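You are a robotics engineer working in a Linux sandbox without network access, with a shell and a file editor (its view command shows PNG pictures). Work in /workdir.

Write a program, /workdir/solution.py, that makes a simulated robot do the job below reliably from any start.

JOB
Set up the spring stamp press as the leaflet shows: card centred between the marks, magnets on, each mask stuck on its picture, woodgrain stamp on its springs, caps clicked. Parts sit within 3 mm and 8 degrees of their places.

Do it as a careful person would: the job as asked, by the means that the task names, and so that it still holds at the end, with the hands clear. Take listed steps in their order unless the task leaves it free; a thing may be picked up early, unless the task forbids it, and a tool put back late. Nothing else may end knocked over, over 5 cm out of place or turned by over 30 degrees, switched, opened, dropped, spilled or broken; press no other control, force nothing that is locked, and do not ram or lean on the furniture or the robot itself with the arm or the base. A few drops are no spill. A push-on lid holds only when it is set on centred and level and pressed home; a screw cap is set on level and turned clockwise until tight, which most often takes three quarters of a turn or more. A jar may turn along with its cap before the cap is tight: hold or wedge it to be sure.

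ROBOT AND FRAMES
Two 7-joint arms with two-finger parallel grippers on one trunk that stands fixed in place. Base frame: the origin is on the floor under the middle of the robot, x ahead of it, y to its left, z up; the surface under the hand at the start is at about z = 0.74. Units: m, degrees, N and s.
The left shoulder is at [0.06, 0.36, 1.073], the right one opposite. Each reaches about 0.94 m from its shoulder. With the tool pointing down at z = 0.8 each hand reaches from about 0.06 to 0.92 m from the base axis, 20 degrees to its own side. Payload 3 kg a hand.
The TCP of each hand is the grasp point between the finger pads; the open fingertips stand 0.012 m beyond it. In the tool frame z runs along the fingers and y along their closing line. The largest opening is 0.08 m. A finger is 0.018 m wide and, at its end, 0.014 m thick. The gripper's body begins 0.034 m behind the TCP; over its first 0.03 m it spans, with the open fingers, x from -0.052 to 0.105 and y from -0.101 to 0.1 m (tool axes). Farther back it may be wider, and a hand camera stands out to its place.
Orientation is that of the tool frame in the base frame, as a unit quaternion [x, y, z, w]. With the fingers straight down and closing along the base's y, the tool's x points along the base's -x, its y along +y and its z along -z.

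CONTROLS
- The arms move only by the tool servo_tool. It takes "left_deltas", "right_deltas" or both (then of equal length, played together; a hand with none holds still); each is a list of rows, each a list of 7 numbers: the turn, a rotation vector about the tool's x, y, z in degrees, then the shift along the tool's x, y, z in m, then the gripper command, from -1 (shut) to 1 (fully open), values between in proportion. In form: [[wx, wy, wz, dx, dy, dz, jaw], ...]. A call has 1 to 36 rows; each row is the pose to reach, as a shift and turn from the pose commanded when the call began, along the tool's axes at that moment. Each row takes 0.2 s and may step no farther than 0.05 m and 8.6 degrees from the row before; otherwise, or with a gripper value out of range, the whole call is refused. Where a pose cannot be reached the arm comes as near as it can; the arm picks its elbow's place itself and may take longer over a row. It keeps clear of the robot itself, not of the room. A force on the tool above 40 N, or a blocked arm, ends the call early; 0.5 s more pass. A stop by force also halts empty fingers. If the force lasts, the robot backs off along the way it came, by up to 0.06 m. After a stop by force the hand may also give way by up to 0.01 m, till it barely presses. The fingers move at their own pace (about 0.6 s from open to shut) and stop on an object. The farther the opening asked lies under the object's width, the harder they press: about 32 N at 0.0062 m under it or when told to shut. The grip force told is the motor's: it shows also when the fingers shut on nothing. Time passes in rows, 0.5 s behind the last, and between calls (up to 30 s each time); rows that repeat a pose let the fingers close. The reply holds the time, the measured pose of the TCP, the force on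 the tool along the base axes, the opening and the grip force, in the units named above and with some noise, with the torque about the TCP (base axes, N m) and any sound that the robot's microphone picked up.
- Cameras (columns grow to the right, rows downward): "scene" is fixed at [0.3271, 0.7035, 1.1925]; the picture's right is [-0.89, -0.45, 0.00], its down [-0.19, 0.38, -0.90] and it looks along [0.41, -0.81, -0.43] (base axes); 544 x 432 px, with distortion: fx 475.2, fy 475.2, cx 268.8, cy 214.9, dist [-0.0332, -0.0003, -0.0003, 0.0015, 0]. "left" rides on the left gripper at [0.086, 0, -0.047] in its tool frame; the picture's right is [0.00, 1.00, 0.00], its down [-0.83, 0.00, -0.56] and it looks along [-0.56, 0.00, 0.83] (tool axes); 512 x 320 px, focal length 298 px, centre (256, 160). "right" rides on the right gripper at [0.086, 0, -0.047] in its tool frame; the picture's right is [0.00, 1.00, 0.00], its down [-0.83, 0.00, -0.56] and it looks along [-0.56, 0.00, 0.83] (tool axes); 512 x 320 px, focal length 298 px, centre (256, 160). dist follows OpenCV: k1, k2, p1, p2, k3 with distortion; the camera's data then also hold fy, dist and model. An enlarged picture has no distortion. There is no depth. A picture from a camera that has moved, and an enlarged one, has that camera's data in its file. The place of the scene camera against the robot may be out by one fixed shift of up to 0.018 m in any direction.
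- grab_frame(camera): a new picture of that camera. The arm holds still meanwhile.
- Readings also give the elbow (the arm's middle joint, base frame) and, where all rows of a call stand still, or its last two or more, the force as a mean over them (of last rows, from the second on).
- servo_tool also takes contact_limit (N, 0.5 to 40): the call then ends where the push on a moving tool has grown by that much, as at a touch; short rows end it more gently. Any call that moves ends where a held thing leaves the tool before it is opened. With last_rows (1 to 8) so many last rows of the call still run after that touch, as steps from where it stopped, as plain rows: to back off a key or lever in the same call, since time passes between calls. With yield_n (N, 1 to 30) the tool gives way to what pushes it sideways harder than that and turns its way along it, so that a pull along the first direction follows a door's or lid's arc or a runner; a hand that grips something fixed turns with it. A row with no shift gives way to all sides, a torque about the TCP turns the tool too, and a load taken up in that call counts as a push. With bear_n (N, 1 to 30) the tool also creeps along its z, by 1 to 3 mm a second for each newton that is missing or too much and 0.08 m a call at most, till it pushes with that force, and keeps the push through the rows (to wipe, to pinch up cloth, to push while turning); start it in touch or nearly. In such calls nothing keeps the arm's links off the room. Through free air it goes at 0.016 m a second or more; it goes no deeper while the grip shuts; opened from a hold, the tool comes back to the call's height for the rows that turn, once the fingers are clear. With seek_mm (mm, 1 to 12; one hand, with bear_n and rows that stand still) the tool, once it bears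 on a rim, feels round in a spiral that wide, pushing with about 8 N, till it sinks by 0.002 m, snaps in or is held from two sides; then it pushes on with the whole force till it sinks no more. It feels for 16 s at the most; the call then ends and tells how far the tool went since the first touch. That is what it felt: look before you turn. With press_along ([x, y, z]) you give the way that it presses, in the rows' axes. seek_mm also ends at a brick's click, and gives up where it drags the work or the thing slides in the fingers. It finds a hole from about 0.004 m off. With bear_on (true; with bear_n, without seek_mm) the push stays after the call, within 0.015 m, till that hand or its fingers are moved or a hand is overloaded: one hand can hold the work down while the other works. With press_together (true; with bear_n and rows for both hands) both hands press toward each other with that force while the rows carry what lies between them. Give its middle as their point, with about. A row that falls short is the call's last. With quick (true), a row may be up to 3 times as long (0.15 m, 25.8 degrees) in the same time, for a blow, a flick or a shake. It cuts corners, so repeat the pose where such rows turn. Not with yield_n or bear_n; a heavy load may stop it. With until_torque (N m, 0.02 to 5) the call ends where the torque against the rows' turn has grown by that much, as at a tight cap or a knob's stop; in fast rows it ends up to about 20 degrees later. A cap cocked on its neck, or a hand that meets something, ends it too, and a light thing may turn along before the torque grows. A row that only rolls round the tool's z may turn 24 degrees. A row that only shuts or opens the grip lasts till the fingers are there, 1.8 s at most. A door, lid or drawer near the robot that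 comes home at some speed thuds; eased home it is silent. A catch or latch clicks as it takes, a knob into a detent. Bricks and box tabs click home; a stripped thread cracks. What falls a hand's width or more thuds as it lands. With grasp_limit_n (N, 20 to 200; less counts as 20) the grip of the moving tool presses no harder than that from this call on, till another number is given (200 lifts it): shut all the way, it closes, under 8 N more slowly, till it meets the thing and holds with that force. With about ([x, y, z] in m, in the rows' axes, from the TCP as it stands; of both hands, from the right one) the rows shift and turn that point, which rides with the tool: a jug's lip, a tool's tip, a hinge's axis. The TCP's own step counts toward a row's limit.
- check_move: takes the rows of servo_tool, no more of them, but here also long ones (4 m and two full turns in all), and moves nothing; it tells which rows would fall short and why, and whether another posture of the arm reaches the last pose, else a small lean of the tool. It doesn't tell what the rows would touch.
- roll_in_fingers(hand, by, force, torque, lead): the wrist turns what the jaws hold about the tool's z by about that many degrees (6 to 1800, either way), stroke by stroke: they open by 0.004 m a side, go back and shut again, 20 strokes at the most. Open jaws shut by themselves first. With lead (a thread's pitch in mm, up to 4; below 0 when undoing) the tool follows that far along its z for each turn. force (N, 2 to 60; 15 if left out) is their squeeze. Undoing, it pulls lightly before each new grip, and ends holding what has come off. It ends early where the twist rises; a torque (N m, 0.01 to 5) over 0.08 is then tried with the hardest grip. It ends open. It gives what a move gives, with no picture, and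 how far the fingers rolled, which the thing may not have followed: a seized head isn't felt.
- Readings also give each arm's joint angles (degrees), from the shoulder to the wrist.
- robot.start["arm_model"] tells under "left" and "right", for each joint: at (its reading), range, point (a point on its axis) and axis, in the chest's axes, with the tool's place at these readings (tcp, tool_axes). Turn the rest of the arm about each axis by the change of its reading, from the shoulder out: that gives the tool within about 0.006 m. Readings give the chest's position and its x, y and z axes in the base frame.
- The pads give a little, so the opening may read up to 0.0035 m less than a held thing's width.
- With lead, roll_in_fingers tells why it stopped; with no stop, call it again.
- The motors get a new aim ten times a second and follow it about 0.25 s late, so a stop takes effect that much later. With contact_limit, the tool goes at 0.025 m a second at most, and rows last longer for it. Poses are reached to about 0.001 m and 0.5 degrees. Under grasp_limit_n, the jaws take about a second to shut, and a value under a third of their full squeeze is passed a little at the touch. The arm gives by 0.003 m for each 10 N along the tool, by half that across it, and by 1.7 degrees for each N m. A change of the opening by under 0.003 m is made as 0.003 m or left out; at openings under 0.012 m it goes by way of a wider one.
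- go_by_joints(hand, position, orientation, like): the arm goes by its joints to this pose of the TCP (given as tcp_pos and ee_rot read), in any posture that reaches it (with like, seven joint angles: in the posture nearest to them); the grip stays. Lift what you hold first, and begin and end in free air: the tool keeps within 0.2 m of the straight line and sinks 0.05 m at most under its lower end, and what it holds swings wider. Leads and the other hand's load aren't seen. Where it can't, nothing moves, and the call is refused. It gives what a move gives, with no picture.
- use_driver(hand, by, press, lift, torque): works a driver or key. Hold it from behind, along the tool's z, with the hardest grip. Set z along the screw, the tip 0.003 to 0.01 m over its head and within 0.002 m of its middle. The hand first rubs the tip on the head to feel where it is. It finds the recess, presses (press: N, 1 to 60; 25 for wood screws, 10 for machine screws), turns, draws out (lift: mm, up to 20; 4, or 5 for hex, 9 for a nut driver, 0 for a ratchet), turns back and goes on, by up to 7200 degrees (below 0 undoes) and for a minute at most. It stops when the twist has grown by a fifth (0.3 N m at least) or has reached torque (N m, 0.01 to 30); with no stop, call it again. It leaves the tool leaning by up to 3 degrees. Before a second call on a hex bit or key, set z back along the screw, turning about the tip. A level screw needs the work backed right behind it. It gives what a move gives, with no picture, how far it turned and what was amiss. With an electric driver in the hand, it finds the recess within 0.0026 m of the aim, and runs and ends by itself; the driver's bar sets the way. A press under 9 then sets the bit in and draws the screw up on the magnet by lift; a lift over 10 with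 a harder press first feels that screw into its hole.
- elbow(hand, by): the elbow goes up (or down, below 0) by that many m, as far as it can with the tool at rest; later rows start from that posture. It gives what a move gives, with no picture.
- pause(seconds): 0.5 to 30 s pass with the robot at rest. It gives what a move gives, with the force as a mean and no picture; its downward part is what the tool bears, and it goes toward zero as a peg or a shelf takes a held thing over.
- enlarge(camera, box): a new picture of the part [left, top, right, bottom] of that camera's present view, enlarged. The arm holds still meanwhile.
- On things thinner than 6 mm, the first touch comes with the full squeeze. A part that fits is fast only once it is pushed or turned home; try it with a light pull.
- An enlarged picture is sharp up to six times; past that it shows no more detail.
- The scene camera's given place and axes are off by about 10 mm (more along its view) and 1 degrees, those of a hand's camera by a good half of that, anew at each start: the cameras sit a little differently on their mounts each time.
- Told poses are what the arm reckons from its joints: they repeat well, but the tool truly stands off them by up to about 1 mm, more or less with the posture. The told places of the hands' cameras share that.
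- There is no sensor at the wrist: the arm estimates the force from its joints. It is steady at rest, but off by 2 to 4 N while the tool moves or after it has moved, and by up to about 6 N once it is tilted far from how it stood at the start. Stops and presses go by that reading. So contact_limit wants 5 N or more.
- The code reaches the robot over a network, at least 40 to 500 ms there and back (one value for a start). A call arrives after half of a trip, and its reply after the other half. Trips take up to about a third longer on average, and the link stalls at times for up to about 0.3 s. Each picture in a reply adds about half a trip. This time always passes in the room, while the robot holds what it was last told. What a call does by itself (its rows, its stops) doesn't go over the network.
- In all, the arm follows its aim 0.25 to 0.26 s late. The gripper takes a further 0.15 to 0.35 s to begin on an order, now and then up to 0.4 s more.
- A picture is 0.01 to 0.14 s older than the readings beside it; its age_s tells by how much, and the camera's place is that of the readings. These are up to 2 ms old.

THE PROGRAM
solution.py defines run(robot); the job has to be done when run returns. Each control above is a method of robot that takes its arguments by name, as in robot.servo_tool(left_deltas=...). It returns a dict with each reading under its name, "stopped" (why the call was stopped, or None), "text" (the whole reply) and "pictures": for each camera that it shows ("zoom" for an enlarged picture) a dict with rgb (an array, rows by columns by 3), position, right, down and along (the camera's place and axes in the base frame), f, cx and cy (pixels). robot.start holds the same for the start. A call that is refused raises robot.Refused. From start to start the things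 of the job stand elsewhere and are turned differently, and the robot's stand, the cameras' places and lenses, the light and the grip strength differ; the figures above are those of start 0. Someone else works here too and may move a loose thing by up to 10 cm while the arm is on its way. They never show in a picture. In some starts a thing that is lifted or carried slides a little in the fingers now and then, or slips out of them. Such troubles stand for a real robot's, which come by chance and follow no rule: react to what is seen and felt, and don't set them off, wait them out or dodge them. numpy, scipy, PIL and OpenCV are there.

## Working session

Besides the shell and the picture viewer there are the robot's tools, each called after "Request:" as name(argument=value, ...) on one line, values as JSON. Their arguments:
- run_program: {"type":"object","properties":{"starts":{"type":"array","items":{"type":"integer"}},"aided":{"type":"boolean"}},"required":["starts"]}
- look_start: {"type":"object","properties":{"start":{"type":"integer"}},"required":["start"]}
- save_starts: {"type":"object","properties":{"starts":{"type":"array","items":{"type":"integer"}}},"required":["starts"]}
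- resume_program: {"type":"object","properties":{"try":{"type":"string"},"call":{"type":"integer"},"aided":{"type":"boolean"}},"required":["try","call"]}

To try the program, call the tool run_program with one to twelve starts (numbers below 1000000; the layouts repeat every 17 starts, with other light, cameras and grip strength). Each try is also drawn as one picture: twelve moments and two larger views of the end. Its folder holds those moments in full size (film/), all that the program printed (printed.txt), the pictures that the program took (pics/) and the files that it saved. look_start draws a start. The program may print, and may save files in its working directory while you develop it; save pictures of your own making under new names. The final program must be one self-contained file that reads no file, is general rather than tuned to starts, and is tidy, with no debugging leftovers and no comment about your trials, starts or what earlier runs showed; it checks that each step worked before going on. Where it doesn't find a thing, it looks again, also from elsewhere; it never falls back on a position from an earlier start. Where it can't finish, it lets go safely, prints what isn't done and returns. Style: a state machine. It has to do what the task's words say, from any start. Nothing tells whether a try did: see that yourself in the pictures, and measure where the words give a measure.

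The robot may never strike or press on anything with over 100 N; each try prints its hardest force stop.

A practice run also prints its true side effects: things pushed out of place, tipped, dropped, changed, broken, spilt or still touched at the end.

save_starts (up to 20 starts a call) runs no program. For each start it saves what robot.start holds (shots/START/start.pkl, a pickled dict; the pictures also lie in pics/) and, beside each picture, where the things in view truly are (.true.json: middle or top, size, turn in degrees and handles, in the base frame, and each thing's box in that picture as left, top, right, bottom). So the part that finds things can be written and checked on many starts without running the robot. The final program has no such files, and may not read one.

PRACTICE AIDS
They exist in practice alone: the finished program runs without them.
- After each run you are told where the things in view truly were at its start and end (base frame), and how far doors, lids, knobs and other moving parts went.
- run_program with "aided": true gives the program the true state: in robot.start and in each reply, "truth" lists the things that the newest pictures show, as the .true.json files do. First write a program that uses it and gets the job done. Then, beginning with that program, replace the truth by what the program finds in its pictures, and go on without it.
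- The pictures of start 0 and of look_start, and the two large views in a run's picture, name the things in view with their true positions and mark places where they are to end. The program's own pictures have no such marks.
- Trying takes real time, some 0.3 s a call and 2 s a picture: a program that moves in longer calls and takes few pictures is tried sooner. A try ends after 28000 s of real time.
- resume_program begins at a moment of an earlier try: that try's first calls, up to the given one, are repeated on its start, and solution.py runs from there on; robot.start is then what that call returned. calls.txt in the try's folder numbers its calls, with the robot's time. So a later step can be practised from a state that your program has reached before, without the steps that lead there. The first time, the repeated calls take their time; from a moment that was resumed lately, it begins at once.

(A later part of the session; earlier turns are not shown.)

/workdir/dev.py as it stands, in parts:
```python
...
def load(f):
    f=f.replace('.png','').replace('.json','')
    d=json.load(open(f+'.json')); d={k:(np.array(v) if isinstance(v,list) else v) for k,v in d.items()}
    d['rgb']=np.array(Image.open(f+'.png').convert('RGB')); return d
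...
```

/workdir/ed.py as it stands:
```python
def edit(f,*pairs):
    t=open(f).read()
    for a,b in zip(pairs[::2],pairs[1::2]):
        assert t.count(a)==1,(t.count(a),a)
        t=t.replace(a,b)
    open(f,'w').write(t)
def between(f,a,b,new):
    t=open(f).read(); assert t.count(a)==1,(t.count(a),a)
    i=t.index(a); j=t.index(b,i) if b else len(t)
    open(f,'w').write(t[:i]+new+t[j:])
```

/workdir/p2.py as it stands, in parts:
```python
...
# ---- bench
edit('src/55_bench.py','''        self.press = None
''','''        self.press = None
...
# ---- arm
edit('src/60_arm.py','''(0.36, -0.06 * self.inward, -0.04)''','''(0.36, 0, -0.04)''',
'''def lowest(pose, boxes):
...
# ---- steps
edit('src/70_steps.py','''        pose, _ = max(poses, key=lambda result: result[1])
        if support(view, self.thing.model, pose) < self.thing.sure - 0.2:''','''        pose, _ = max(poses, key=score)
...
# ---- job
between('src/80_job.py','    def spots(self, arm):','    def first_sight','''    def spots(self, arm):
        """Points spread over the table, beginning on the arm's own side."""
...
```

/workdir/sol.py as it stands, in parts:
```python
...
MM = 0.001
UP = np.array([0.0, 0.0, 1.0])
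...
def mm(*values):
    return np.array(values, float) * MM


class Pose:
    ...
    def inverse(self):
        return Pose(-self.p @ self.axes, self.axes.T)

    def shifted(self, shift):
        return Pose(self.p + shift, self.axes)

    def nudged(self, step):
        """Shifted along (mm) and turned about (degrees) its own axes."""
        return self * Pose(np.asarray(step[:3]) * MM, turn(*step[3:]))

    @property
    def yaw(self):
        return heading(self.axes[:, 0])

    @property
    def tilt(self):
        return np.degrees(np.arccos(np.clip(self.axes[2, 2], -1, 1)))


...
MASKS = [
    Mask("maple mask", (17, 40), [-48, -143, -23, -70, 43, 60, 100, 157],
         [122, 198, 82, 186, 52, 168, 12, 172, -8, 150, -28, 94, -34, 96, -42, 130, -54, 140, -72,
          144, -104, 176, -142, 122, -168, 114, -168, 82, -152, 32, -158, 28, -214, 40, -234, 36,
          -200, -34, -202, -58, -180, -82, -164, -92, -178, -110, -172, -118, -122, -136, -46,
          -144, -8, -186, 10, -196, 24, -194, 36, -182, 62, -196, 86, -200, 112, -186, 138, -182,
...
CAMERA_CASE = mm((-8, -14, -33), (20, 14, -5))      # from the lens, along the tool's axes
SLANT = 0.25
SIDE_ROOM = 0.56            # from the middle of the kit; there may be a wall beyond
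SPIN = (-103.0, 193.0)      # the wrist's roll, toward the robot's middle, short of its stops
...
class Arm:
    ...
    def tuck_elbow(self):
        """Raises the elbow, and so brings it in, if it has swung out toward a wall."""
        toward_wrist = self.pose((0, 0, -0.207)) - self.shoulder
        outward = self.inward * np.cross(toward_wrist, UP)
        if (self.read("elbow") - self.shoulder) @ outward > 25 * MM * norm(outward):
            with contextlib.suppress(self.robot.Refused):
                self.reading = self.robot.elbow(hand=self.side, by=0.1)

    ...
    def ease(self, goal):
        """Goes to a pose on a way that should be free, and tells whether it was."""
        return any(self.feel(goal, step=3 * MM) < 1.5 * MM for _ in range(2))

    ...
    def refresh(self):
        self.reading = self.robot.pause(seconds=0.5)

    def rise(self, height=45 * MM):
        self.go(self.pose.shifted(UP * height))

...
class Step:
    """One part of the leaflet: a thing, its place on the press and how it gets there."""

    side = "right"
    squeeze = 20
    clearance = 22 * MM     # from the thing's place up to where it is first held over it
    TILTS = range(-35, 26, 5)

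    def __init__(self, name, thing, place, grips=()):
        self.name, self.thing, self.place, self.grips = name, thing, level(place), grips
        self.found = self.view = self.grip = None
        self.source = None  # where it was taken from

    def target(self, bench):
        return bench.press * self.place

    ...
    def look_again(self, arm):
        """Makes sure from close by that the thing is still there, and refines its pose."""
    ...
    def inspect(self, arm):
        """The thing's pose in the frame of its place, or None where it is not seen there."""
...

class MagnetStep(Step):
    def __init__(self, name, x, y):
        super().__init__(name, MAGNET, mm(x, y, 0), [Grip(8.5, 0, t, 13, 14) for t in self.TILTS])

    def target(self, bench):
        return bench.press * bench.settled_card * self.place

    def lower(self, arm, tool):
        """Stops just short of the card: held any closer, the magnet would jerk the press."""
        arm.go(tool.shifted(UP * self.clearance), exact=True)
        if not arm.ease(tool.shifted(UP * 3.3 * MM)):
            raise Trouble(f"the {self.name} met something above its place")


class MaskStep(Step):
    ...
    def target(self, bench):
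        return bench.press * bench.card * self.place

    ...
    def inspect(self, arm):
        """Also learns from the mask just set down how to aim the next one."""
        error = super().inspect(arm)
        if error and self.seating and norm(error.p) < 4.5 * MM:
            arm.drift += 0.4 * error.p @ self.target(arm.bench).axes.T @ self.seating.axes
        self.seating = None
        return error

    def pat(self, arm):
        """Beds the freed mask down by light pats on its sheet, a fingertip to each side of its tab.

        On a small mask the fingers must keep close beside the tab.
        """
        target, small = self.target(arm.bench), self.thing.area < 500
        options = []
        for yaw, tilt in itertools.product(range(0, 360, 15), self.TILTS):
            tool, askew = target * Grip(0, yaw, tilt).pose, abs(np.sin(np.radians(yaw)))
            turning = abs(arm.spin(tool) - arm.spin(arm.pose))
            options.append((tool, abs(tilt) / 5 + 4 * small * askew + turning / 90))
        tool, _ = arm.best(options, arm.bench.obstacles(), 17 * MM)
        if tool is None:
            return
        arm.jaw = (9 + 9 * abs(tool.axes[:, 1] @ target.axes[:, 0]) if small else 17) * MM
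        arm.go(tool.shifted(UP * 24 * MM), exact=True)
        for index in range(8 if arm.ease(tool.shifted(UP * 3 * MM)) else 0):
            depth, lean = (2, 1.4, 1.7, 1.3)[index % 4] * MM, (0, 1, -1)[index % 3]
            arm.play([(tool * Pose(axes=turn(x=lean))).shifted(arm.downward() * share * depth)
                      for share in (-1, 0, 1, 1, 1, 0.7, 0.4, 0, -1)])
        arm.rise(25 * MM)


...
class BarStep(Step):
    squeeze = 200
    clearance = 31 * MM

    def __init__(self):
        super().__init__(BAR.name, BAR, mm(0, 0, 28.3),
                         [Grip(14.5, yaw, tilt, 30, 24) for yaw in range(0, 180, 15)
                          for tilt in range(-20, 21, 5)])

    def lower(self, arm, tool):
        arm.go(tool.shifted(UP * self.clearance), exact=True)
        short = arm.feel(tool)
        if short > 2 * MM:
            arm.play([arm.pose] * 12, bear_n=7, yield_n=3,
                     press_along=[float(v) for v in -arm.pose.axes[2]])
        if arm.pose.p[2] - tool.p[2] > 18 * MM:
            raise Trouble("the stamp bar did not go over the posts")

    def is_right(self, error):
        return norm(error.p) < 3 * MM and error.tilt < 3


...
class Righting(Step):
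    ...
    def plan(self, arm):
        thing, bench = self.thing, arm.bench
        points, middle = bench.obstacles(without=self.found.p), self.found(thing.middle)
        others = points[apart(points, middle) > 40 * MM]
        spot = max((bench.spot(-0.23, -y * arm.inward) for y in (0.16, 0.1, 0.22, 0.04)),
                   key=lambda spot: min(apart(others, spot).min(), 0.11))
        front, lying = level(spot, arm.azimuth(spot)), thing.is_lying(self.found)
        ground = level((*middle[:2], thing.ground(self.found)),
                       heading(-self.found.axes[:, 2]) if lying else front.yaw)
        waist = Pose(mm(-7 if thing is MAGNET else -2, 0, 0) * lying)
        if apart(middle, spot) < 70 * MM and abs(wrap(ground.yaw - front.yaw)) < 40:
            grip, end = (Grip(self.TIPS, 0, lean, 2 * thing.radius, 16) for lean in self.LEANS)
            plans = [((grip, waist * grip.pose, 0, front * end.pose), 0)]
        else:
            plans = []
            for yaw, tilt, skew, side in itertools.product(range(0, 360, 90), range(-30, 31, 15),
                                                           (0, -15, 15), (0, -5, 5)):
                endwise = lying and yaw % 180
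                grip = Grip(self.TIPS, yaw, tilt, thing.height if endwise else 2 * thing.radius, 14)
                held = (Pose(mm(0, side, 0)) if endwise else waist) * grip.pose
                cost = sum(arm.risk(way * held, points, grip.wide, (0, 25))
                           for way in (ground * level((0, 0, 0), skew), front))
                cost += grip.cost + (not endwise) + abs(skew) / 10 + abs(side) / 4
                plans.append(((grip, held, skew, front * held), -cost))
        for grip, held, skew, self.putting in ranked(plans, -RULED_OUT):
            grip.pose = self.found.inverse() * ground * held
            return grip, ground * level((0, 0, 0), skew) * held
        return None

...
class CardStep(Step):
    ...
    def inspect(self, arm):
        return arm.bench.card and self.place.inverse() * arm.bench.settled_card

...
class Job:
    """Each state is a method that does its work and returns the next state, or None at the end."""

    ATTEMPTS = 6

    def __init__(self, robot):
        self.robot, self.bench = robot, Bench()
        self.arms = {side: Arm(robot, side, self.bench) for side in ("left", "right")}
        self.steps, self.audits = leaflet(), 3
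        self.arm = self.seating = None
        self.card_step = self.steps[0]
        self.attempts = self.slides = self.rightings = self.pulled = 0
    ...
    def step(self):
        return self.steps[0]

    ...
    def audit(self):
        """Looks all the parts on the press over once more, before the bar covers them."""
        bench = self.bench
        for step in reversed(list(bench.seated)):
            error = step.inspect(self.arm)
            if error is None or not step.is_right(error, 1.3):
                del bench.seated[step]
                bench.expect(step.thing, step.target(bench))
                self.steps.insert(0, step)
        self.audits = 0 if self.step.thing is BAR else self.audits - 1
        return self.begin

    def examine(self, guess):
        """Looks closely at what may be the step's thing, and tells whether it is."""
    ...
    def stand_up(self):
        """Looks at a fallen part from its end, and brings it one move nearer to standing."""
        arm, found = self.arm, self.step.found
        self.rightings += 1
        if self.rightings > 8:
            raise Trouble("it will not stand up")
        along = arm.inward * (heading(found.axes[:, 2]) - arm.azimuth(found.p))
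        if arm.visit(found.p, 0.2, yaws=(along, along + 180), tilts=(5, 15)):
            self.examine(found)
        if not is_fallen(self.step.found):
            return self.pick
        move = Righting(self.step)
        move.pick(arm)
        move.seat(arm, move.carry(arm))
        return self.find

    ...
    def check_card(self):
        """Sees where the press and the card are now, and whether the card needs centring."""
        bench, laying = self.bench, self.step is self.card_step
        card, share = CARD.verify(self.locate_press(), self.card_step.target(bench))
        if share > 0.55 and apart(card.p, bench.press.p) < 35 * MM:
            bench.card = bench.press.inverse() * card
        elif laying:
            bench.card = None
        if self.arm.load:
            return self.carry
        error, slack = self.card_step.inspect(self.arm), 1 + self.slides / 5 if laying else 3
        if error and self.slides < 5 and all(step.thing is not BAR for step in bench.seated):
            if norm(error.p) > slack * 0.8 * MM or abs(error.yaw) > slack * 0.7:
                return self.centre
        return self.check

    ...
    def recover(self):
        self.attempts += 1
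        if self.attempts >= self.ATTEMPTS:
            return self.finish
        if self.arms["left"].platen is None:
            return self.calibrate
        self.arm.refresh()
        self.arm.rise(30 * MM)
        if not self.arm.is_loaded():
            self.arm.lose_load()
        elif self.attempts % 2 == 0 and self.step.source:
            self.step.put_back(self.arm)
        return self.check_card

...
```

```bash
cd /workdir; sed -n '8,80p' runs/047_start0/log.txt | cut -c1-230; n=$(grep -m1 "STOP" runs/047_start0/log.txt | awk '{print $2}' | tr -d '#'); awk -v n=$n '$1>n-14 && $1<n+8' runs/047_start0/joints.txt | sed 's/|[^|]*|/|/' | cut -c1-150
```

```text
 145 #75   card (-1.0 5.6 1.0 | 4.9 t0.0) press (660.0 38.9 755.7 | -93.1 t0.0) -> centre
 151 #79     feel short 5.3  [-2.5, 1.3, -0.3]
 160 #85   check (0.4 -0.4 0.0 | 0.7 t0.0) err(-0.5 -0.6 0.2 y-0.4 t0/0) card (-0.1 -0.9 1.0 | 0.7 t0.0) press (660.0 38.8 755.7 | -93.1 t0.0) -> begin
 173 #93 find:far magnet (624.0 -282.5 745.9 | 0.0 t0.0) err(-0.0 0.5 -2.1 y0.0 t0/0)
 184 #99   pick (623.7 -282.7 746.5 | 0.0 t0.0) err(0.7 0.3 -31.5 y0.0 t0/0) op 0.0121 hand yaw 15 tilt 5 
 188 #101   held (-0.1 0.0 -0.8 | 0.0 t0.2) err(-0.3 0.4 -1.7 y0.0 t0/0) op 0.0121 conf (0.5 0.0 0.0 | -0.1 t0.0) 0.99
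 192 #104     feel short 0.6  [-0.2, -1.6, 0.7]
 200 #110   check (0.7 -0.1 0.0 | 0.0 t0.0) err(-0.9 -0.5 0.3 y0.0 t0/0) card (-0.1 -0.9 1.0 | 0.7 t0.0) press (659.9 38.9 755.3 | -93.1 t0.0) -> begin
 204 #114 find:near magnet (643.9 -332.7 745.9 | 0.0 t0.0) err(-0.1 0.3 -2.1 y0.0 t0/0)
 214 #120   pick (643.3 -332.8 747.3 | 0.0 t0.0) err(-0.7 0.2 -30.7 y0.0 t0/0) op 0.0117 hand yaw 0 tilt -0 
 218 #122   held (-0.2 0.2 -0.2 | -0.0 t0.1) err(-0.4 1.0 -1.3 y0.0 t0/0) op 0.0117 conf (0.4 -0.0 0.0 | -0.2 t0.0) 0.88
 222 #124     feel short 0.4  [-0.8, -0.4, 0.5]
 229 #130   check (0.6 0.1 0.0 | -0.0 t0.0) err(-1.2 0.2 -0.7 y0.0 t0/0) card (-0.1 -0.9 1.0 | 0.7 t0.0) press (659.9 38.8 755.3 | -93.1 t0.0) -> begin
 232 #134 find:far spring (750.0 -293.9 739.2 | 0.0 t0.0) err(4.0 -0.9 -8.8 y0.0 t0/0)
 247 #143   pick (745.9 -292.4 747.7 | 0.0 t0.0) err(-0.1 -0.4 -30.3 y0.0 t0/0) op 0.0134 hand yaw 45 tilt 15 
 251 #145 !! carry:far spring Trouble('DROP at [ 0.749 -0.192  0.828]')
 257 #151   check None None card (-0.1 -0.9 1.0 | 0.6 t0.0) press (660.0 39.0 755.3 | -93.1 t0.0) -> find
 271 #161 find:far spring (727.3 -240.2 742.2 | 0.0 t0.0) err(1.3 1.8 -5.8 y0.0 t0/0)
 284 #167   pick (725.8 -242.4 747.9 | 0.0 t0.0) err(-0.2 -0.4 -30.1 y0.0 t0/0) op 0.0134 hand yaw 15 tilt 15 
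 288 #169   held (-0.6 -0.5 -0.3 | 0.0 t0.2) err(-0.2 -0.4 0.0 y0.0 t0/0) op 0.0134 conf (0.1 0.2 0.0 | -0.0 t0.0) 1.00
 296 #172     feel short 0.7  [0.7, -2.4, 1.2]
 302 #178   check (0.0 0.0 0.0 | -0.0 t0.0) err(-0.2 -0.1 -0.7 y0.0 t0/0) card (-0.0 -0.9 1.0 | 0.6 t0.0) press (659.9 39.3 755.3 | -93.1 t0.0) -> begin
 305 #182 find:near spring (796.3 -235.5 750.1 | 180.0 t90.0) err(-3.1 0.8 3.1 y0.0 t90/90)
 332 #193     feel short 5.9  [1.1, -1.6, 0.5]
 334 #195 STAND (797.8 -234.0 750.1 | 180.0 t90.0) [-0.71  0.7   0.  ] (760.0 34.0 768.0 y-56.0 t0) (430.0 -121.0 747.0 y-57.0 t90) -> find
 338 #198 find:near spring (442.8 -113.4 750.1 | 180.0 t90.0) err(-1.2 -0.1 3.1 y0.0 t90/90)
 345 #201     STOP stopped in row 1 (right hand): the arm was blocked (forearm on something outside); the commanded pose is now the measured one
 345 #201 !! stand_up:near spring Trouble('the right arm was stopped: stopped in row 1 (right hand): the arm was blocked (forearm on something outside); the commanded pose is now the measured one')
 347 #203     STOP stopped in row 2 (right hand): the arm was blocked (forearm on something outside); the commanded pose is now the measured one
 347 #203 !! recover:near spring Trouble('the right arm was stopped: stopped in row 2 (right hand): the arm was blocked (forearm on something outside); the commanded pose is now the measured one')
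 349 #205     STOP stopped in row 2 (right hand): the arm was blocked (forearm on something outside); the commanded pose is now the measured one
 349 #205 !! recover:near spring Trouble('the right arm was stopped: stopped in row 2 (right hand): the arm was blocked (forearm on something outside); the commanded pose is now the measured one')
 352 #207     STOP stopped in row 2 (right hand): the arm was blocked (forearm on something outside); the commanded pose is now the measured one
 352 #207 !! recover:near spring Trouble('the right arm was stopped: stopped in row 2 (right hand): the arm was blocked (forearm on something outside); the commanded pose is now the measured one')
 354 #209     STOP stopped in row 2 (right hand): the arm was blocked (forearm on something outside); the commanded pose is now the measured one
 354 #209 !! recover:near spring Trouble('the right arm was stopped: stopped in row 2 (right hand): the arm was blocked (forearm on something outside); the commanded pose is now the measured one')
 357 #211     STOP stopped in row 2 (right hand): the arm was blocked (forearm on something outside); the commanded pose is now the measured one
 357 #211 !! recover:near spring Trouble('the right arm was stopped: stopped in row 2 (right hand): the arm was blocked (forearm on something outside); the commanded pose is now the measured one')
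 361 #214     STOP stopped in row 4 (right hand): the arm was blocked (forearm on something outside); the commanded pose is now the measured one
 361 #214 END real 440 ['near spring', 'stamp bar', 'far cap', 'near cap'] card 1.0/1 mag 1.2 1.0
188 stand_up:near spring | [0.3641, -0.3219, 1.188] [5.8, 54.9, 4.8, 86.3, 10.7, 27.3, -46.1]
189 stand_up:near spring | [0.3638, -0.322, 1.187] [5.8, 54.9, 4.8, 86.3, 10.8, 27.3, -46.1]
190 stand_up:near spring | [0.356, -0.3232, 1.2072] [5.8, 51.2, 4.7, 88.2, 10.5, 29.1, -45.5]
191 stand_up:near spring | [0.238, -0.3359, 1.3461] [-7.9, 20.3, 35.5, 146.7, 11.1, 18.6, -107.1]
192 stand_up:near spring | [0.2619, -0.332, 1.3281] [-4.2, 25.5, 31.0, 145.6, 7.4, 14.7, -105.7]
193 stand_up:near spring | [0.276, -0.3289, 1.3161] [-2.4, 28.5, 28.9, 144.6, 6.0, 12.7, -105.1]
194 stand_up:near spring | [0.275, -0.3288, 1.317] [-2.5, 28.4, 28.9, 144.7, 6.0, 12.7, -105.1]
195 stand_up:near spring | [0.238, -0.3369, 1.3461] [-8.0, 20.3, 35.5, 146.9, 9.7, 18.6, -106.1]
196 find:near spring | [0.1581, -0.3081, 1.3799] [12.7, 5.5, 20.8, 136.5, -2.3, 53.3, 2.6]
199 stand_up:near spring | [0.1491, -0.3111, 1.383] [12.9, 3.7, 19.9, 155.3, -6.2, 16.3, 9.7]
201 stand_up:near spring | [0.215, -0.4251, 1.353] [-51.3, 24.3, 76.3, 151.1, -55.3, 28.5, 44.1]
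202 recover:near spring | [0.215, -0.4251, 1.353] [-51.3, 24.3, 76.3, 151.0, -55.3, 28.5, 44.0]
203 recover:near spring | [0.192, -0.439, 1.3611] [-63.3, 24.4, 90.1, 151.8, -49.8, 32.6, 40.1]
204 recover:near spring | [0.1918, -0.44, 1.3611] [-63.3, 24.4, 90.1, 151.8, -49.8, 32.6, 40.1]
205 recover:near spring | [0.1918, -0.44, 1.3611] [-63.4, 24.4, 90.3, 151.8, -49.7, 32.7, 40.1]
206 recover:near spring | [0.1918, -0.44, 1.3611] [-63.4, 24.4, 90.3, 151.8, -49.7, 32.7, 40.1]
207 recover:near spring | [0.1861, -0.43, 1.3661] [-64.1, 22.2, 91.1, 152.2, -46.5, 31.1, 37.8]
208 recover:near spring | [0.1861, -0.43, 1.3661] [-64.1, 22.2, 91.1, 152.2, -46.6, 31.1, 37.9]
```

```bash
cd /workdir; grep -n -A45 -m1 "DROP" runs/047_start2/log.txt | cut -c1-200; tail -22 runs/047_start2/log.txt | cut -c1-200; cat x/drop.py x/mix.py; awk '/stand_up/' runs/047_start10/joints.txt | sed 's/|[^|]*|/|/' | cut -c1-120 | head -24
```

```text
25: 311 #155 !! carry:far spring Trouble('DROP at [ 0.816 -0.143  0.828]')
26- 320 #161   check None None card (-1.5 -1.0 1.0 | 0.4 t0.0) press (704.6 -5.9 755.6 | -91.8 t0.0) -> find
27- 333 #169 find:far spring (817.8 -293.7 746.3 | 0.0 t0.0) err(0.8 0.3 -1.7 y0.0 t0/0)
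28- 349 #176   pick (817.2 -294.4 747.8 | 0.0 t0.0) err(0.2 0.6 -30.2 y0.0 t0/0) op 0.0134 hand yaw 0 tilt 20 
29- 353 #178   held (-0.2 0.5 -0.3 | -0.0 t0.2) err(0.1 0.8 -0.4 y0.0 t0/0) op 0.0134 conf (0.2 -0.2 0.0 | 0.1 t0.0) 1.00
30- 363 #182     feel short 0.7  [-0.6, 0.7, 1.2]
31- 371 #188   check (0.0 0.0 0.0 | -0.0 t0.0) err(-0.5 -0.4 -0.4 y0.0 t0/0) card (-1.5 -1.0 1.0 | 0.4 t0.0) press (704.6 -6.2 755.6 | -91.9 t0.0) -> begin
32- 377 #193 find:near spring (887.4 -201.1 750.4 | -135.0 t90.0) err(-2.7 -1.3 3.4 y0.0 t90/90)
33- 382 #195 STAND (883.6 -221.5 736.1 | 0.0 t0.0) [0. 0. 1.] (805.0 -9.0 768.0 y-52.0 t0) (885.0 -215.0 747.0 y164.0 t90) -> pick
34- 389 #197 !! pick:near spring Trouble('the near spring is no longer where it was')
35- 398 #203   check None None card (-1.7 -1.0 1.0 | 0.4 t0.0) press (704.4 -6.3 755.6 | -91.9 t0.0) -> find
36- 402 #206 find:near spring (887.8 -203.0 750.4 | -135.0 t90.0) err(-1.6 -3.4 3.4 y0.0 t90/90)
37- 418 #213 !! stand_up:near spring Trouble('the fingers did not shut on the spring')
38- 426 #219   check None None card (-1.5 -0.9 1.0 | 0.4 t0.0) press (704.5 -6.1 755.6 | -91.8 t0.0) -> find
39- 430 #222 find:near spring (878.3 -196.5 750.4 | -135.0 t90.0) err(-3.4 1.6 3.4 y0.0 t90/90)
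40- 456 #232     feel short 7.6  [-0.7, 2.0, 1.1]
41- 459 #234 STAND (878.3 -196.5 750.4 | -135.0 t90.0) [-0.1  -0.99  0.  ] (805.0 -9.0 768.0 y-52.0 t0) (475.0 -164.0 747.0 y113.0 t90) -> find
42- 496 #260 find:near spring (458.9 -168.1 750.4 | 0.0 t90.0) err(-1.3 2.0 3.4 y0.0 t90/90)
43- 529 #273     feel short 7.3  [-1.0, 1.4, 1.1]
44- 532 #275 STAND (457.4 -172.6 750.4 | 45.0 t90.0) [0.91 0.41 0.  ] (805.0 -9.0 768.0 y-52.0 t0) (474.0 -45.0 747.0 y-53.0 t90) -> find
45- 535 #279 find:near spring (459.3 -52.8 750.4 | 90.0 t90.0) err(-0.8 0.1 3.4 y0.0 t90/90)
46- 562 #290     feel short 13.3  [-0.9, 1.3, 1.2]
47- 565 #292 STAND (484.0 -37.2 750.4 | 180.0 t90.0) [-0.81 -0.59  0.  ] (805.0 -9.0 768.0 y-52.0 t0) (473.0 -48.0 756.0 y-69.0 t0) -> find
48- 568 #295 find:near spring (473.4 -48.8 738.5 | 0.0 t0.0) err(0.4 -0.8 -1.5 y0.0 t0/0)
49- 583 #301   pick (472.6 -48.6 740.3 | 0.0 t0.0) err(-0.4 -0.6 -29.7 y0.0 t0/0) op 0.0134 hand yaw 30 tilt -10 
50- 586 #303   held (-0.3 -0.3 -0.3 | 0.1 t0.3) err(-1.0 -0.4 0.0 y0.0 t0/0) op 0.0134 conf (-0.0 -0.3 0.0 | -0.0 t0.0) 0.89
51- 595 #306     feel short 1.1  [-0.4, -0.4, 2.6]
52- 603 #312   check (0.0 0.0 0.0 | -0.0 t0.0) err(-0.5 -1.0 -0.4 y0.0 t0/0) card (-1.6 -0.9 1.0 | 0.4 t0.0) press (704.4 -6.2 755.6 | -91.8 t0.0) -> begin
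53- 613 #320 AUDIT []
54- 617 #323 find:stamp bar (549.4 -281.6 740.9 | 4.0 t1.3) err(1.0 -0.5 -2.6 y0.0 t1/0)
55- 632 #330   pick (549.0 -281.6 741.8 | 4.0 t1.0) err(0.7 0.5 -31.7 y-0.0 t1/0) op 0.0291 hand yaw -26 tilt 1 
56- 636 #332   held (0.5 -0.1 1.4 | 0.1 t0.3) err(0.3 0.4 -1.2 y-179.9 t0/1) op 0.0291 conf (-0.2 0.1 0.0 | -0.0 t0.0) 0.89
57- 644 #335     feel short 1.0  [-0.7, 1.1, -0.1]
58- 652 #341   check (0.8 -0.4 1.8 | 0.1 t0.2) err(-1.0 -0.8 1.2 y-179.8 t0/0) card (-1.5 -0.9 1.0 | 0.4 t0.0) press (704.3 -6.0 755.6 | -91.9 t0.0) -> begin
59- 656 #344 find:far cap (744.7 -304.4 745.0 | 0.0 t0.0) err(0.7 -0.4 -3.0 y0.0 t0/0)
60- 669 #350   pick (744.2 -304.2 746.6 | 0.0 t0.0) err(0.2 -0.2 -31.4 y0.0 t0/0) op 0.0165 hand yaw 0 tilt 15 
61- 674 #352 !! carry:far cap Trouble('DROP at [ 0.78  -0.128  0.827]')
62- 682 #358   check None None card (-1.5 -0.9 1.0 | 0.4 t0.0) press (704.4 -6.0 755.6 | -91.8 t0.0) -> find
63- 688 #363 find:far cap (755.5 -101.7 756.6 | -101.8 t90.0) err(-1.5 -3.2 7.6 y0.0 t90/89)
64- 701 #369     feel short 5.9  [-0.2, 0.1, 0.4]
65- 703 #370     feel short 5.8  [0.4, 0.1, 0.6]
66- 703 #370 !! stand_up:far cap Trouble('the fingers met something on their way to the far cap')
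67- 711 #376   check None None card (-1.6 -0.9 1.0 | 0.4 t0.0) press (704.3 -6.1 755.6 | -91.9 t0.0) -> find
68- 714 #379 find:far cap (742.8 -108.7 756.6 | 45.0 t90.0) err(-4.0 4.6 7.6 y0.0 t90/89)
69- 731 #385     feel short 8.2  [0.9, 0.3, 0.9]
70- 732 #386     feel short 8.4  [1.1, -0.7, 0.2]
 613 #320 AUDIT []
 617 #323 find:stamp bar (549.4 -281.6 740.9 | 4.0 t1.3) err(1.0 -0.5 -2.6 y0.0 t1/0)
 632 #330   pick (549.0 -281.6 741.8 | 4.0 t1.0) err(0.7 0.5 -31.7 y-0.0 t1/0) op 0.0291 hand yaw -26 tilt 1 
 636 #332   held (0.5 -0.1 1.4 | 0.1 t0.3) err(0.3 0.4 -1.2 y-179.9 t0/1) op 0.0291 conf (-0.2 0.1 0.0 | -0.0 t0.0) 0.89
 644 #335     feel short 1.0  [-0.7, 1.1, -0.1]
 652 #341   check (0.8 -0.4 1.8 | 0.1 t0.2) err(-1.0 -0.8 1.2 y-179.8 t0/0) card (-1.5 -0.9 1.0 | 0.4 t0.0) press (704.3 -6.0 755.6 | -91.9 t0.0) -> begin
 656 #344 find:far cap (744.7 -304.4 745.0 | 0.0 t0.0) err(0.7 -0.4 -3.0 y0.0 t0/0)
 669 #350   pick (744.2 -304.2 746.6 | 0.0 t0.0) err(0.2 -0.2 -31.4 y0.0 t0/0) op 0.0165 hand yaw 0 tilt 15 
 674 #352 !! carry:far cap Trouble('DROP at [ 0.78  -0.128  0.827]')
 682 #358   check None None card (-1.5 -0.9 1.0 | 0.4 t0.0) press (704.4 -6.0 755.6 | -91.8 t0.0) -> find
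 688 #363 find:far cap (755.5 -101.7 756.6 | -101.8 t90.0) err(-1.5 -3.2 7.6 y0.0 t90/89)
 701 #369     feel short 5.9  [-0.2, 0.1, 0.4]
 703 #370     feel short 5.8  [0.4, 0.1, 0.6]
 703 #370 !! stand_up:far cap Trouble('the fingers met something on their way to the far cap')
 711 #376   check None None card (-1.6 -0.9 1.0 | 0.4 t0.0) press (704.3 -6.1 755.6 | -91.9 t0.0) -> find
 714 #379 find:far cap (742.8 -108.7 756.6 | 45.0 t90.0) err(-4.0 4.6 7.6 y0.0 t90/89)
 731 #385     feel short 8.2  [0.9, 0.3, 0.9]
 732 #386     feel short 8.4  [1.1, -0.7, 0.2]
 732 #386 !! stand_up:far cap Trouble('the fingers met something on their way to the far cap')
 741 #392   check None None card (-1.6 -0.9 1.0 | 0.4 t0.0) press (704.6 -6.1 755.6 | -91.9 t0.0) -> finish
 748 #394     STOP stopped in row 14 (right hand): the arm was blocked; the commanded pose is now the measured one
 748 #394 END real 882 ['far cap', 'near cap'] card 1.4/1 mag 1.6 1.2
# forced drops, once for each kind in DROPS
DROPS=globals().get('DROPS',['magnet','spring','cap']); _carry=Step.carry
def _dropping(s,arm):
    if s.thing.name in DROPS and not getattr(s,'layover',None):
        DROPS.remove(s.thing.name); rng=np.random.default_rng(); b=arm.bench; k=rng.uniform(.15,.8)
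        p=arm.pose.p*(1-k)+s.target(b).p*k; p[2]=b.table+rng.uniform(.085,.11)
        arm.travel(Pose(p,hand_axes(arm.azimuth(p)+rng.uniform(-30,30),rng.choice([20,28]) if isinstance(s.thing,Round) else 5)))
        d=turn(z=rng.uniform(0,360))@mm(12,0,0); arm.load=None; arm.play([arm.pose.shifted(d*i) for i in range(1,5)],[0,.05,.05,.05])
        open('log.txt','a').write(''); raise Trouble('DROP at %s'%p.round(3))
    return _carry(s,arm)
Step.carry=_dropping
# dev only: some starts skip the masks and drop things
MODES=[(475.2, ['spring', 'cap']), (478.2, ['spring', 'cap']), (510.8, ['stamp bar', 'cap']), (485.9, ['spring', 'stamp bar'])]
_run=run; _leaflet=leaflet; DROPS=[]
def run(robot):
    global leaflet
    for f,drops in MODES:
        if abs(robot.start['pictures']['scene']['f']-f)<1e-3:
            DROPS[:]=drops; leaflet=lambda:[s for s in _leaflet() if not isinstance(s,MaskStep)]
    _run(robot)
221 stand_up:near spring | [0.31, -0.3459, 1.2819] [-1.2, 35.8, 13.5, 99.8, -7.7, 41.2, -29.0]
223 stand_up:near spring | [0.31, -0.3459, 1.2819] [-1.2, 35.8, 13.5, 99.7, -7.7, 41.2, -29.0]
224 stand_up:near spring | [0.342, -0.3741, 1.2379] [-8.9, 45.9, 21.3, 99.0, -6.1, 28.4, -49.7]
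226 stand_up:near spring | [0.3389, -0.3568, 1.2418] [-4.0, 44.7, 16.2, 99.1, 1.5, 28.3, -54.5]
227 stand_up:near spring | [0.3461, -0.3551, 1.2311] [-3.5, 46.9, 15.6, 98.4, 1.3, 26.6, -53.7]
228 stand_up:near spring | [0.355, -0.3541, 1.2129] [-3.1, 50.4, 15.1, 96.8, 0.9, 24.7, -53.9]
229 stand_up:near spring | [0.355, -0.3541, 1.2129] [-3.0, 50.4, 15.1, 96.9, 0.9, 24.7, -53.9]
230 stand_up:near spring | [0.355, -0.3541, 1.2129] [-3.0, 50.4, 15.1, 96.9, 0.9, 24.7, -53.9]
231 stand_up:near spring | [0.3449, -0.3549, 1.232] [-3.6, 46.7, 15.7, 98.4, 1.1, 26.7, -53.5]
232 stand_up:near spring | [0.206, -0.2661, 1.3501] [30.3, 17.4, 5.4, 155.3, 14.5, -7.9, -12.2]
233 stand_up:near spring | [0.2329, -0.255, 1.3299] [28.4, 23.6, 6.9, 153.6, 13.6, -12.4, -12.1]
234 stand_up:near spring | [0.246, -0.25, 1.3179] [27.9, 26.9, 7.2, 152.5, 13.1, -14.6, -12.0]
235 stand_up:near spring | [0.246, -0.25, 1.3179] [27.9, 26.9, 7.2, 152.5, 13.1, -14.6, -12.0]
236 stand_up:near spring | [0.2051, -0.266, 1.35] [30.4, 17.3, 5.3, 155.5, 14.4, -7.9, -12.1]
255 stand_up:near spring | [0.1308, -0.3141, 1.388] [50.7, 0.4, -18.6, 155.4, 1.7, 19.2, -7.3]
257 stand_up:near spring | [0.04, -0.1101, 1.2819] [111.7, 42.4, -64.0, 148.0, 133.1, 31.8, -103.2]
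259 stand_up:near spring | [0.041, -0.0929, 1.26] [109.5, 46.5, -59.1, 145.5, 138.7, 30.2, -99.9]
260 stand_up:near spring | [0.044, -0.076, 1.2331] [107.1, 51.6, -55.4, 143.6, 143.0, 33.0, -100.7]
261 stand_up:near spring | [0.044, -0.076, 1.2331] [107.1, 51.6, -55.4, 143.6, 143.0, 33.0, -100.7]
262 stand_up:near spring | [0.04, -0.0932, 1.2599] [109.6, 46.4, -59.3, 145.6, 138.5, 30.2, -99.9]
263 stand_up:near spring | [0.1729, -0.088, 1.2141] [80.3, 54.8, -52.8, 107.0, 33.1, 91.1, -26.3]
264 stand_up:near spring | [0.1778, -0.081, 1.1949] [79.3, 58.3, -51.1, 105.8, 35.5, 89.4, -26.9]
265 stand_up:near spring | [0.1819, -0.0799, 1.1888] [78.5, 59.3, -50.0, 105.3, 36.0, 88.6, -26.8]
266 stand_up:near spring | [0.1819, -0.0799, 1.1888] [78.5, 59.3, -50.0, 105.3, 36.0, 88.5, -26.8]
```

```bash
cd /workdir; rm -rf /tmp/src_047; cp -r src /tmp/src_047; python3 - <<'E'
from ed import *
edit('src/60_arm.py','SLANT = 0.25\n','SLANT = 0.37                # how far the loaded arm gives outward, as a share of its give upward\n')
edit('src/55_bench.py','''    @property
    def settled_card(self):
        """Where the card will lie in the end: it creeps a little as each mask is pressed on."""
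        to_come = set(MASKS) - {step.thing for step in self.seated}
        return self.card.shifted(len(to_come) * mm(0.1, 0.1, 0))

''','')
edit('src/70_steps.py','bench.press * bench.settled_card * self.place','bench.press * bench.card * self.place',
 'self.place.inverse() * arm.bench.settled_card','self.place.inverse() * arm.bench.card',
 '''    clearance = 22 * MM     # from the thing's place up to where it is first held over it
''','''    clearance = 22 * MM     # from the thing's place up to where it is first held over it
    leeway = 2.6            # how far (mm, degrees) the card may lie off before it is centred again
''',
 '''class MagnetStep(Step):
''','''class MagnetStep(Step):
    leeway = 1.6

''',
 '''    squeeze = 200
    HEEL = ''','''    squeeze = 200
    leeway = 0.8
    HEEL = ''',
 '''        for index in range(8 if arm.ease(tool.shifted(UP * 3 * MM)) else 0):
''','''        pats = 6 if small else 12
        for index in range(pats if arm.ease(tool.shifted(UP * 3 * MM)) else 0):
''',
 'for y in (0.16, 0.1, 0.22, 0.04))','for y in (0.04, 0.1, 0.16, 0.22))')
edit('src/80_job.py','''        bench, laying = self.bench, self.step is self.card_step
''','''        bench = self.bench
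''','        elif laying:\n','        elif self.step is self.card_step:\n',
'''        error, slack = self.card_step.inspect(self.arm), 1 + self.slides / 5 if laying else 3
''','''        error, leeway = self.card_step.inspect(self.arm), self.step.leeway + self.slides / 6
''','norm(error.p) > slack * 0.8 * MM or abs(error.yaw) > slack * 0.7','norm(error.p) > leeway * MM or abs(error.yaw) > leeway',
'ATTEMPTS = 6','ATTEMPTS = 10',
'            self.examine(found)\n','            self.step.found = self.step.look_again(arm)\n            self.examine(self.step.found)\n',
'''        self.arm.refresh()
        self.arm.rise(30 * MM)
''','''        self.arm.refresh()
        self.arm.tuck_elbow()
        self.arm.rise(30 * MM)
''')
E
grep -h "STOP\|!!" runs/04[5-7]_*/log.txt | sed 's/^ *[0-9]* #[0-9]* *//' | cut -c1-150 | sort | uniq -c | sort -rn | head -30; grep -n "area" src/70_steps.py; python3 -c "
import sol
print([(m.name,round(m.area)) for m in sol.MASKS])"
```

```text
      7 !! find:near spring Trouble('it is nowhere to be seen')
      5 STOP stopped in row 2 (right hand): the arm was blocked (forearm on something outside); the commanded pose is now the measured one
      5 !! recover:near spring Trouble('the right arm was stopped: stopped in row 2 (right hand): the arm was blocked (forearm on something outside); the comm
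      3 STOP stopped in row 13 (right hand): the arm was blocked; the commanded pose is now the measured one
      3 !! find:small acorn mask Trouble('it is nowhere to be seen')
      2 STOP stopped in row 1 (right hand): the force on the tool passed its limit at 40 N (the readings are from after the stop); the commanded pose is now t
      2 !! stand_up:near spring Trouble('no grip on it is within reach and clear of its surroundings')
      2 !! stand_up:far cap Trouble('the fingers met something on their way to the far cap')
      2 !! seat:near spring Trouble('the near spring did not go over its post')
      2 !! seat:far spring Trouble('the far spring did not go over its post')
      2 !! calibrate:card Trouble('the press is no longer where it was')
      1 STOP stopped in row 9 (right hand): the arm was blocked (upper arm on something outside); the commanded pose is now the measured one
      1 STOP stopped in row 8 (right hand): the held thing left the tool; the commanded pose is now the measured one
      1 STOP stopped in row 8 (right hand): the arm was blocked; the commanded pose is now the measured one
      1 STOP stopped in row 7 (right hand): the arm was blocked (forearm on something outside); the commanded pose is now the measured one
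      1 STOP stopped in row 5 (right hand): the held thing left the tool; the commanded pose is now the measured one
      1 STOP stopped in row 4 (right hand): the arm was blocked; the commanded pose is now the measured one
      1 STOP stopped in row 4 (right hand): the arm was blocked (forearm on something outside); the commanded pose is now the measured one
      1 STOP stopped in row 3 (right hand): the arm was blocked; the commanded pose is now the measured one
      1 STOP stopped in row 2 (right hand): the arm was blocked; the commanded pose is now the measured one
      1 STOP stopped in row 14 (right hand): the arm was blocked; the commanded pose is now the measured one
      1 STOP stopped in row 13 (right hand): the arm was blocked (forearm on something outside); the commanded pose is now the measured one
      1 STOP stopped in row 10 (right hand): the force on the tool passed its limit at 40 N (the readings are from after the stop); the commanded pose is now 
      1 STOP stopped in row 10 (right hand): the arm was blocked (forearm on something outside); the commanded pose is now the measured one
      1 STOP stopped in row 1 (right hand): the arm was blocked (forearm on something outside); the commanded pose is now the measured one
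      1 !! stand_up:near spring Trouble('the right arm was stopped: stopped in row 1 (right hand): the arm was blocked (forearm on something outside); the com
      1 !! stand_up:near spring Trouble('the fingers did not shut on the spring')
      1 !! stand_up:far spring Trouble('no grip on it is within reach and clear of its surroundings')
      1 !! recover:far spring Trouble('the right arm was stopped: stopped in row 2 (right hand): the arm was blocked; the commanded pose is now the measured o
      1 !! pick:near spring Trouble('the near spring is no longer where it was')
223:        target, small = self.target(arm.bench), self.thing.area < 500
[('maple mask', 1142), ('beech mask', 978), ('birch mask', 685), ('small acorn mask', 151), ('large acorn mask', 373)]
```

```bash
cd /workdir; grep -B2 -A2 "STOP" runs/04[67]_*/log.txt | grep -v "047_start0" | cut -c6-190 | head -70
```

```text
046_start10/log.txt- 431 #290 !! find:near spring Trouble('it is nowhere to be seen')
046_start10/log.txt- 439 #296   check None None card (-1.0 -0.4 1.0 | -0.2 t0.0) press (664.9 40.2 756.0 | -89.2 t0.0) -> find
046_start10/log.txt: 443 #297     STOP stopped in row 9 (right hand): the arm was blocked (upper arm on something outside); the commanded pose is now the measured one
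046_start10/log.txt- 443 #297 !! find:near spring Trouble('the right arm was stopped: stopped in row 9 (right hand): the arm was blocked (upper arm on something outside); the commanded 
046_start10/log.txt- 449 #303   check None None card (-1.0 -0.4 1.0 | -0.2 t0.0) press (664.7 40.0 756.0 | -89.2 t0.0) -> finish
046_start10/log.txt: 455 #306     STOP stopped in row 8 (right hand): the arm was blocked; the commanded pose is now the measured one
046_start10/log.txt- 455 #306 END real 561 ['near spring', 'stamp bar', 'far cap', 'near cap'] card 1.4/-0 mag 1.0 1.7

046_start20/log.txt- 801 #451 find:far cap (766.8 -251.1 743.9 | 0.0 t0.0) err(1.8 0.9 -4.1 y0.0 t0/0)
046_start20/log.txt- 813 #457   pick (766.2 -251.1 745.0 | 0.0 t0.0) err(1.2 0.9 -33.0 y0.0 t0/0) op 0.017 hand yaw 15 tilt 10 
046_start20/log.txt: 815 #458     STOP stopped in row 8 (right hand): the held thing left the tool; the commanded pose is now the measured one
046_start20/log.txt- 815 #458 !! carry:far cap Trouble('the right arm was stopped: stopped in row 8 (right hand): the held thing left the tool; the commanded pose is now the measured on
046_start20/log.txt- 822 #464   check None None card (0.2 0.6 1.0 | 0.7 t0.0) press (660.1 21.4 754.5 | -95.6 t0.0) -> find

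046_start28/log.txt:  55 #26     STOP stopped in row 10 (right hand): the force on the tool passed its limit at 40 N (the readings are from after the stop); the commanded pose is now th
046_start28/log.txt-  55 #26     feel short 8.5  [0.3, 0.0, 0.1]
046_start28/log.txt- 102 #53     feel short 8.2  [0.6, -2.1, 0.8]

046_start30/log.txt- 815 #459     feel short 10.1 snap [-0.2, -1.2, -2.3]
046_start30/log.txt- 822 #465   check (-0.1 -0.3 0.9 | -0.0 t0.0) err(0.7 -0.5 0.2 y0.0 t0/0) card (1.3 -0.2 1.0 | -0.3 t0.0) press (719.4 15.1 755.2 | -83.9 t0.0) -> finish
046_start30/log.txt: 828 #467     STOP stopped in row 13 (right hand): the arm was blocked; the commanded pose is now the measured one
046_start30/log.txt- 828 #467 END real 1656 [] card 1.0/-0 0.7/-1 1.6/-0 1.4/-0 1.3/-0 0.8/-0 mag 0.6 1.4

046_start7/log.txt- 566 #293     feel short 20.2 snap [0.6, -2.8, 0.7]
046_start7/log.txt- 574 #299   check (-0.1 0.6 0.3 | 0.0 t0.0) err(-0.5 1.7 0.4 y0.0 t0/0) card (-1.0 -0.7 1.0 | -0.0 t0.0) press (660.8 21.5 756.2 | -92.9 t0.0) -> finish
046_start7/log.txt: 580 #301     STOP stopped in row 13 (right hand): the arm was blocked; the commanded pose is now the measured one
046_start7/log.txt- 580 #301 END real 636 [] card 1.4/-0 mag 2.3 0.9


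047_start13/log.txt- 306 #141 find:near magnet (639.0 -268.0 749.3 | 0.0 t0.0) err(-2.0 1.0 1.3 y0.0 t0/0)
047_start13/log.txt- 320 #148   pick (640.9 -268.6 746.8 | 0.0 t0.0) err(-0.1 -0.6 -31.2 y0.0 t0/0) op 0.0122 hand yaw 15 tilt -0 
047_start13/log.txt: 322 #149     STOP stopped in row 5 (right hand): the held thing left the tool; the commanded pose is now the measured one
047_start13/log.txt- 322 #149 !! carry:near magnet Trouble('the right arm was stopped: stopped in row 5 (right hand): the held thing left the tool; the commanded pose is now the measure
047_start13/log.txt- 330 #155   check None None card (-0.6 -1.1 1.0 | 0.2 t0.0) press (718.0 18.3 755.4 | -83.9 t0.0) -> find

047_start16/log.txt- 202 #105     feel short 0.5  [0.9, 0.9, 1.3]
047_start16/log.txt- 209 #111   check (-1.9 -2.1 0.0 | -0.0 t0.0) err(-1.7 0.0 0.4 y0.0 t0/0) card (0.1 0.1 1.0 | 0.5 t0.0) press (659.7 43.2 755.4 | -92.1 t0.0) -> pick
047_start16/log.txt: 220 #116     STOP stopped in row 1 (right hand): the force on the tool passed its limit at 40 N (the readings are from after the stop); the commanded pose is now th
047_start16/log.txt- 221 #117   pick (714.5 85.1 756.2 | -91.6 t0.0) err(-0.5 -0.9 -30.8 y0.0 t0/0) op 0.012 hand yaw 89 tilt 10 
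047_start16/log.txt- 223 #119   held (0.1 0.0 -1.2 | -0.0 t0.2) err(-0.6 -1.6 -0.1 y0.0 t0/1) op 0.012 conf (-1.3 -3.0 0.0 | -0.4 t0.0) 0.94

047_start16/log.txt- 778 #444     feel short 20.9 snap [-2.3, -2.1, -0.4]
047_start16/log.txt- 785 #450   check (0.0 0.3 0.3 | -0.0 t0.0) err(-0.5 0.3 -0.2 y0.0 t0/0) card (-1.2 0.3 1.0 | 0.3 t0.0) press (657.1 43.2 755.4 | -92.4 t0.0) -> finish
047_start16/log.txt: 792 #453     STOP stopped in row 13 (right hand): the arm was blocked; the commanded pose is now the measured one
047_start16/log.txt- 792 #453 END real 1758 [] card 1.0/0 0.7/0 1.1/-1 1.0/-2 2.8/1 0.9/0 mag 1.0 0.4

047_start2/log.txt- 732 #386 !! stand_up:far cap Trouble('the fingers met something on their way to the far cap')
047_start2/log.txt- 741 #392   check None None card (-1.6 -0.9 1.0 | 0.4 t0.0) press (704.6 -6.1 755.6 | -91.9 t0.0) -> finish
047_start2/log.txt: 748 #394     STOP stopped in row 14 (right hand): the arm was blocked; the commanded pose is now the measured one
047_start2/log.txt- 748 #394 END real 882 ['far cap', 'near cap'] card 1.4/1 mag 1.6 1.2
```

```bash
cd /workdir; for r in 046_start30 046_start7 047_start16 047_start2 047_start33 047_start14 047_start22; do echo $r; tail -5 runs/$r/joints.txt | sed 's/|[^|]*|/|/' | cut -c1-120; done; tail -4 runs/047_start16/calls.txt | cut -c1-400; sed -n '112,118p' runs/047_start16/calls.txt | cut -c1-200;  python3 -c "
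import pickle;s=pickle.load(open('shots/0/start.pkl','rb'));print(s['arm_model']['right']['range'])"
```

```text
046_start30
461 seat:near cap | [0.2711, -0.213, 1.2751] [35.5, 37.2, -2.0, 96.4, -2.9, 49.1, -44.9]
462 check_card:near cap | [0.2911, -0.2041, 1.2441] [36.7, 44.0, -8.9, 76.3, 7.0, 65.3, -3.0]
464 check:near cap | [0.2661, -0.2039, 1.2718] [39.6, 37.9, -7.9, 81.4, 4.7, 75.9, -1.9]
466 finish: | [0.2661, -0.2039, 1.2718] [39.6, 37.9, -7.9, 81.4, 4.7, 75.9, -1.9]
467 finish: | [0.0009, -0.415, 1.389] [23.6, -27.5, -18.5, 152.2, -10.9, 55.6, 10.7]
046_start7
295 seat:near cap | [0.2362, -0.217, 1.308] [40.2, 29.4, -2.7, 112.7, 5.3, 33.3, -23.5]
296 check_card:near cap | [0.2962, -0.1938, 1.2259] [37.4, 47.7, -8.2, 65.5, 5.9, 82.3, -3.1]
298 check:near cap | [0.2361, -0.2091, 1.3029] [43.0, 30.7, -6.7, 90.8, 3.3, 73.4, -2.0]
300 finish: | [0.2361, -0.2091, 1.3029] [43.0, 30.7, -6.7, 90.8, 3.3, 73.5, -2.0]
301 finish: | [-0.0051, -0.4149, 1.3881] [23.3, -28.4, -17.8, 153.0, -10.9, 56.0, 10.6]
047_start16
447 check_card:near cap | [0.2919, -0.1871, 1.2241] [38.7, 47.9, -7.0, 67.1, 4.9, 80.0, -2.4]
449 check:near cap | [0.2359, -0.2022, 1.2981] [43.7, 31.8, -5.3, 91.1, 2.7, 72.0, -1.6]
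451 finish: | [0.2359, -0.2022, 1.2981] [43.7, 31.8, -5.3, 91.0, 2.7, 72.1, -1.6]
452 finish: | [0.2359, -0.2022, 1.2981] [43.7, 31.8, -5.3, 91.0, 2.7, 72.0, -1.6]
453 finish: | [-0.0019, -0.415, 1.389] [24.0, -28.0, -17.7, 152.9, -10.9, 55.6, 11.0]
047_start2
388 recover:far cap | [0.34, -0.2069, 1.144] [37.0, 65.1, -33.8, 64.3, 47.9, 70.4, 45.9]
389 check_card:far cap | [0.2538, -0.172, 1.2569] [53.8, 43.1, -33.1, 84.9, 24.5, 64.5, -13.6]
391 check:far cap | [0.293, -0.181, 1.2148] [46.3, 51.7, -32.8, 69.3, 28.7, 61.4, -13.2]
393 finish:far cap | [0.293, -0.181, 1.2148] [46.3, 51.7, -32.8, 69.4, 28.7, 61.4, -13.2]
394 finish:far cap | [0.046, -0.47, 1.3799] [51.7, -27.8, -43.9, 148.4, -24.5, 54.0, 21.8]
047_start33
432 check:near cap | [0.2671, -0.2281, 1.2881] [28.0, 34.5, 13.9, 86.9, -7.7, 74.9, 4.7]
434 finish: | [0.2671, -0.2281, 1.2881] [27.9, 34.5, 13.9, 86.8, -7.7, 75.0, 4.7]
435 finish: | [0.2671, -0.2281, 1.2881] [28.0, 34.5, 13.9, 86.8, -7.7, 75.0, 4.7]
436 finish: | [0.2671, -0.2281, 1.2881] [28.0, 34.5, 13.9, 86.8, -7.7, 75.0, 4.7]
437 finish: | [-0.031, -0.374, 1.386] [4.6, -31.0, -4.6, 154.8, -2.8, 56.2, 2.0]
047_start14
464 check_card:near cap | [0.2949, -0.2464, 1.2701] [22.4, 38.5, 11.0, 84.6, -6.8, 72.7, 4.2]
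466 check:near cap | [0.237, -0.263, 1.33] [23.0, 23.8, 14.0, 105.6, -5.7, 66.5, 4.5]
468 finish: | [0.237, -0.263, 1.33] [23.0, 23.8, 14.0, 105.6, -5.7, 66.5, 4.5]
469 finish: | [0.237, -0.263, 1.33] [23.0, 23.8, 14.0, 105.6, -5.7, 66.5, 4.5]
470 finish: | [-0.03, -0.37, 1.3868] [3.4, -30.7, -3.4, 154.9, -2.1, 56.0, 1.5]
047_start22
528 check_card:near cap | [0.3042, -0.1901, 1.2081] [34.2, 51.0, 2.4, 61.8, -8.7, 80.7, -25.2]
530 check:near cap | [0.256, -0.2081, 1.2861] [37.1, 34.8, 2.3, 86.0, -1.0, 74.6, 0.9]
532 finish: | [0.256, -0.208, 1.2848] [37.1, 34.8, 2.3, 85.9, -1.0, 74.6, 0.8]
533 finish: | [0.256, -0.208, 1.2848] [37.1, 34.8, 2.3, 85.9, -1.0, 74.6, 0.8]
534 finish: | [-0.0309, -0.4111, 1.3819] [16.5, -32.3, -16.2, 154.8, -10.3, 56.8, 8.2]
450 785.0 s enlarge
451 786.2 s elbow
452 787.6 s servo_tool
453 791.7 s servo_tool
112 214.4 s servo_tool
113 214.5 s enlarge
114 215.9 s servo_tool
115 218.5 s servo_tool
116 220.1 s servo_tool
117 221.4 s servo_tool
118 222.9 s servo_tool
[[-164.0, 164.0], [-99.0, 99.0], [-164.0, 164.0], [6.0, 174.0], [-164.0, 164.0], [-33.0, 179.0], [-209.0, 119.0]]
```

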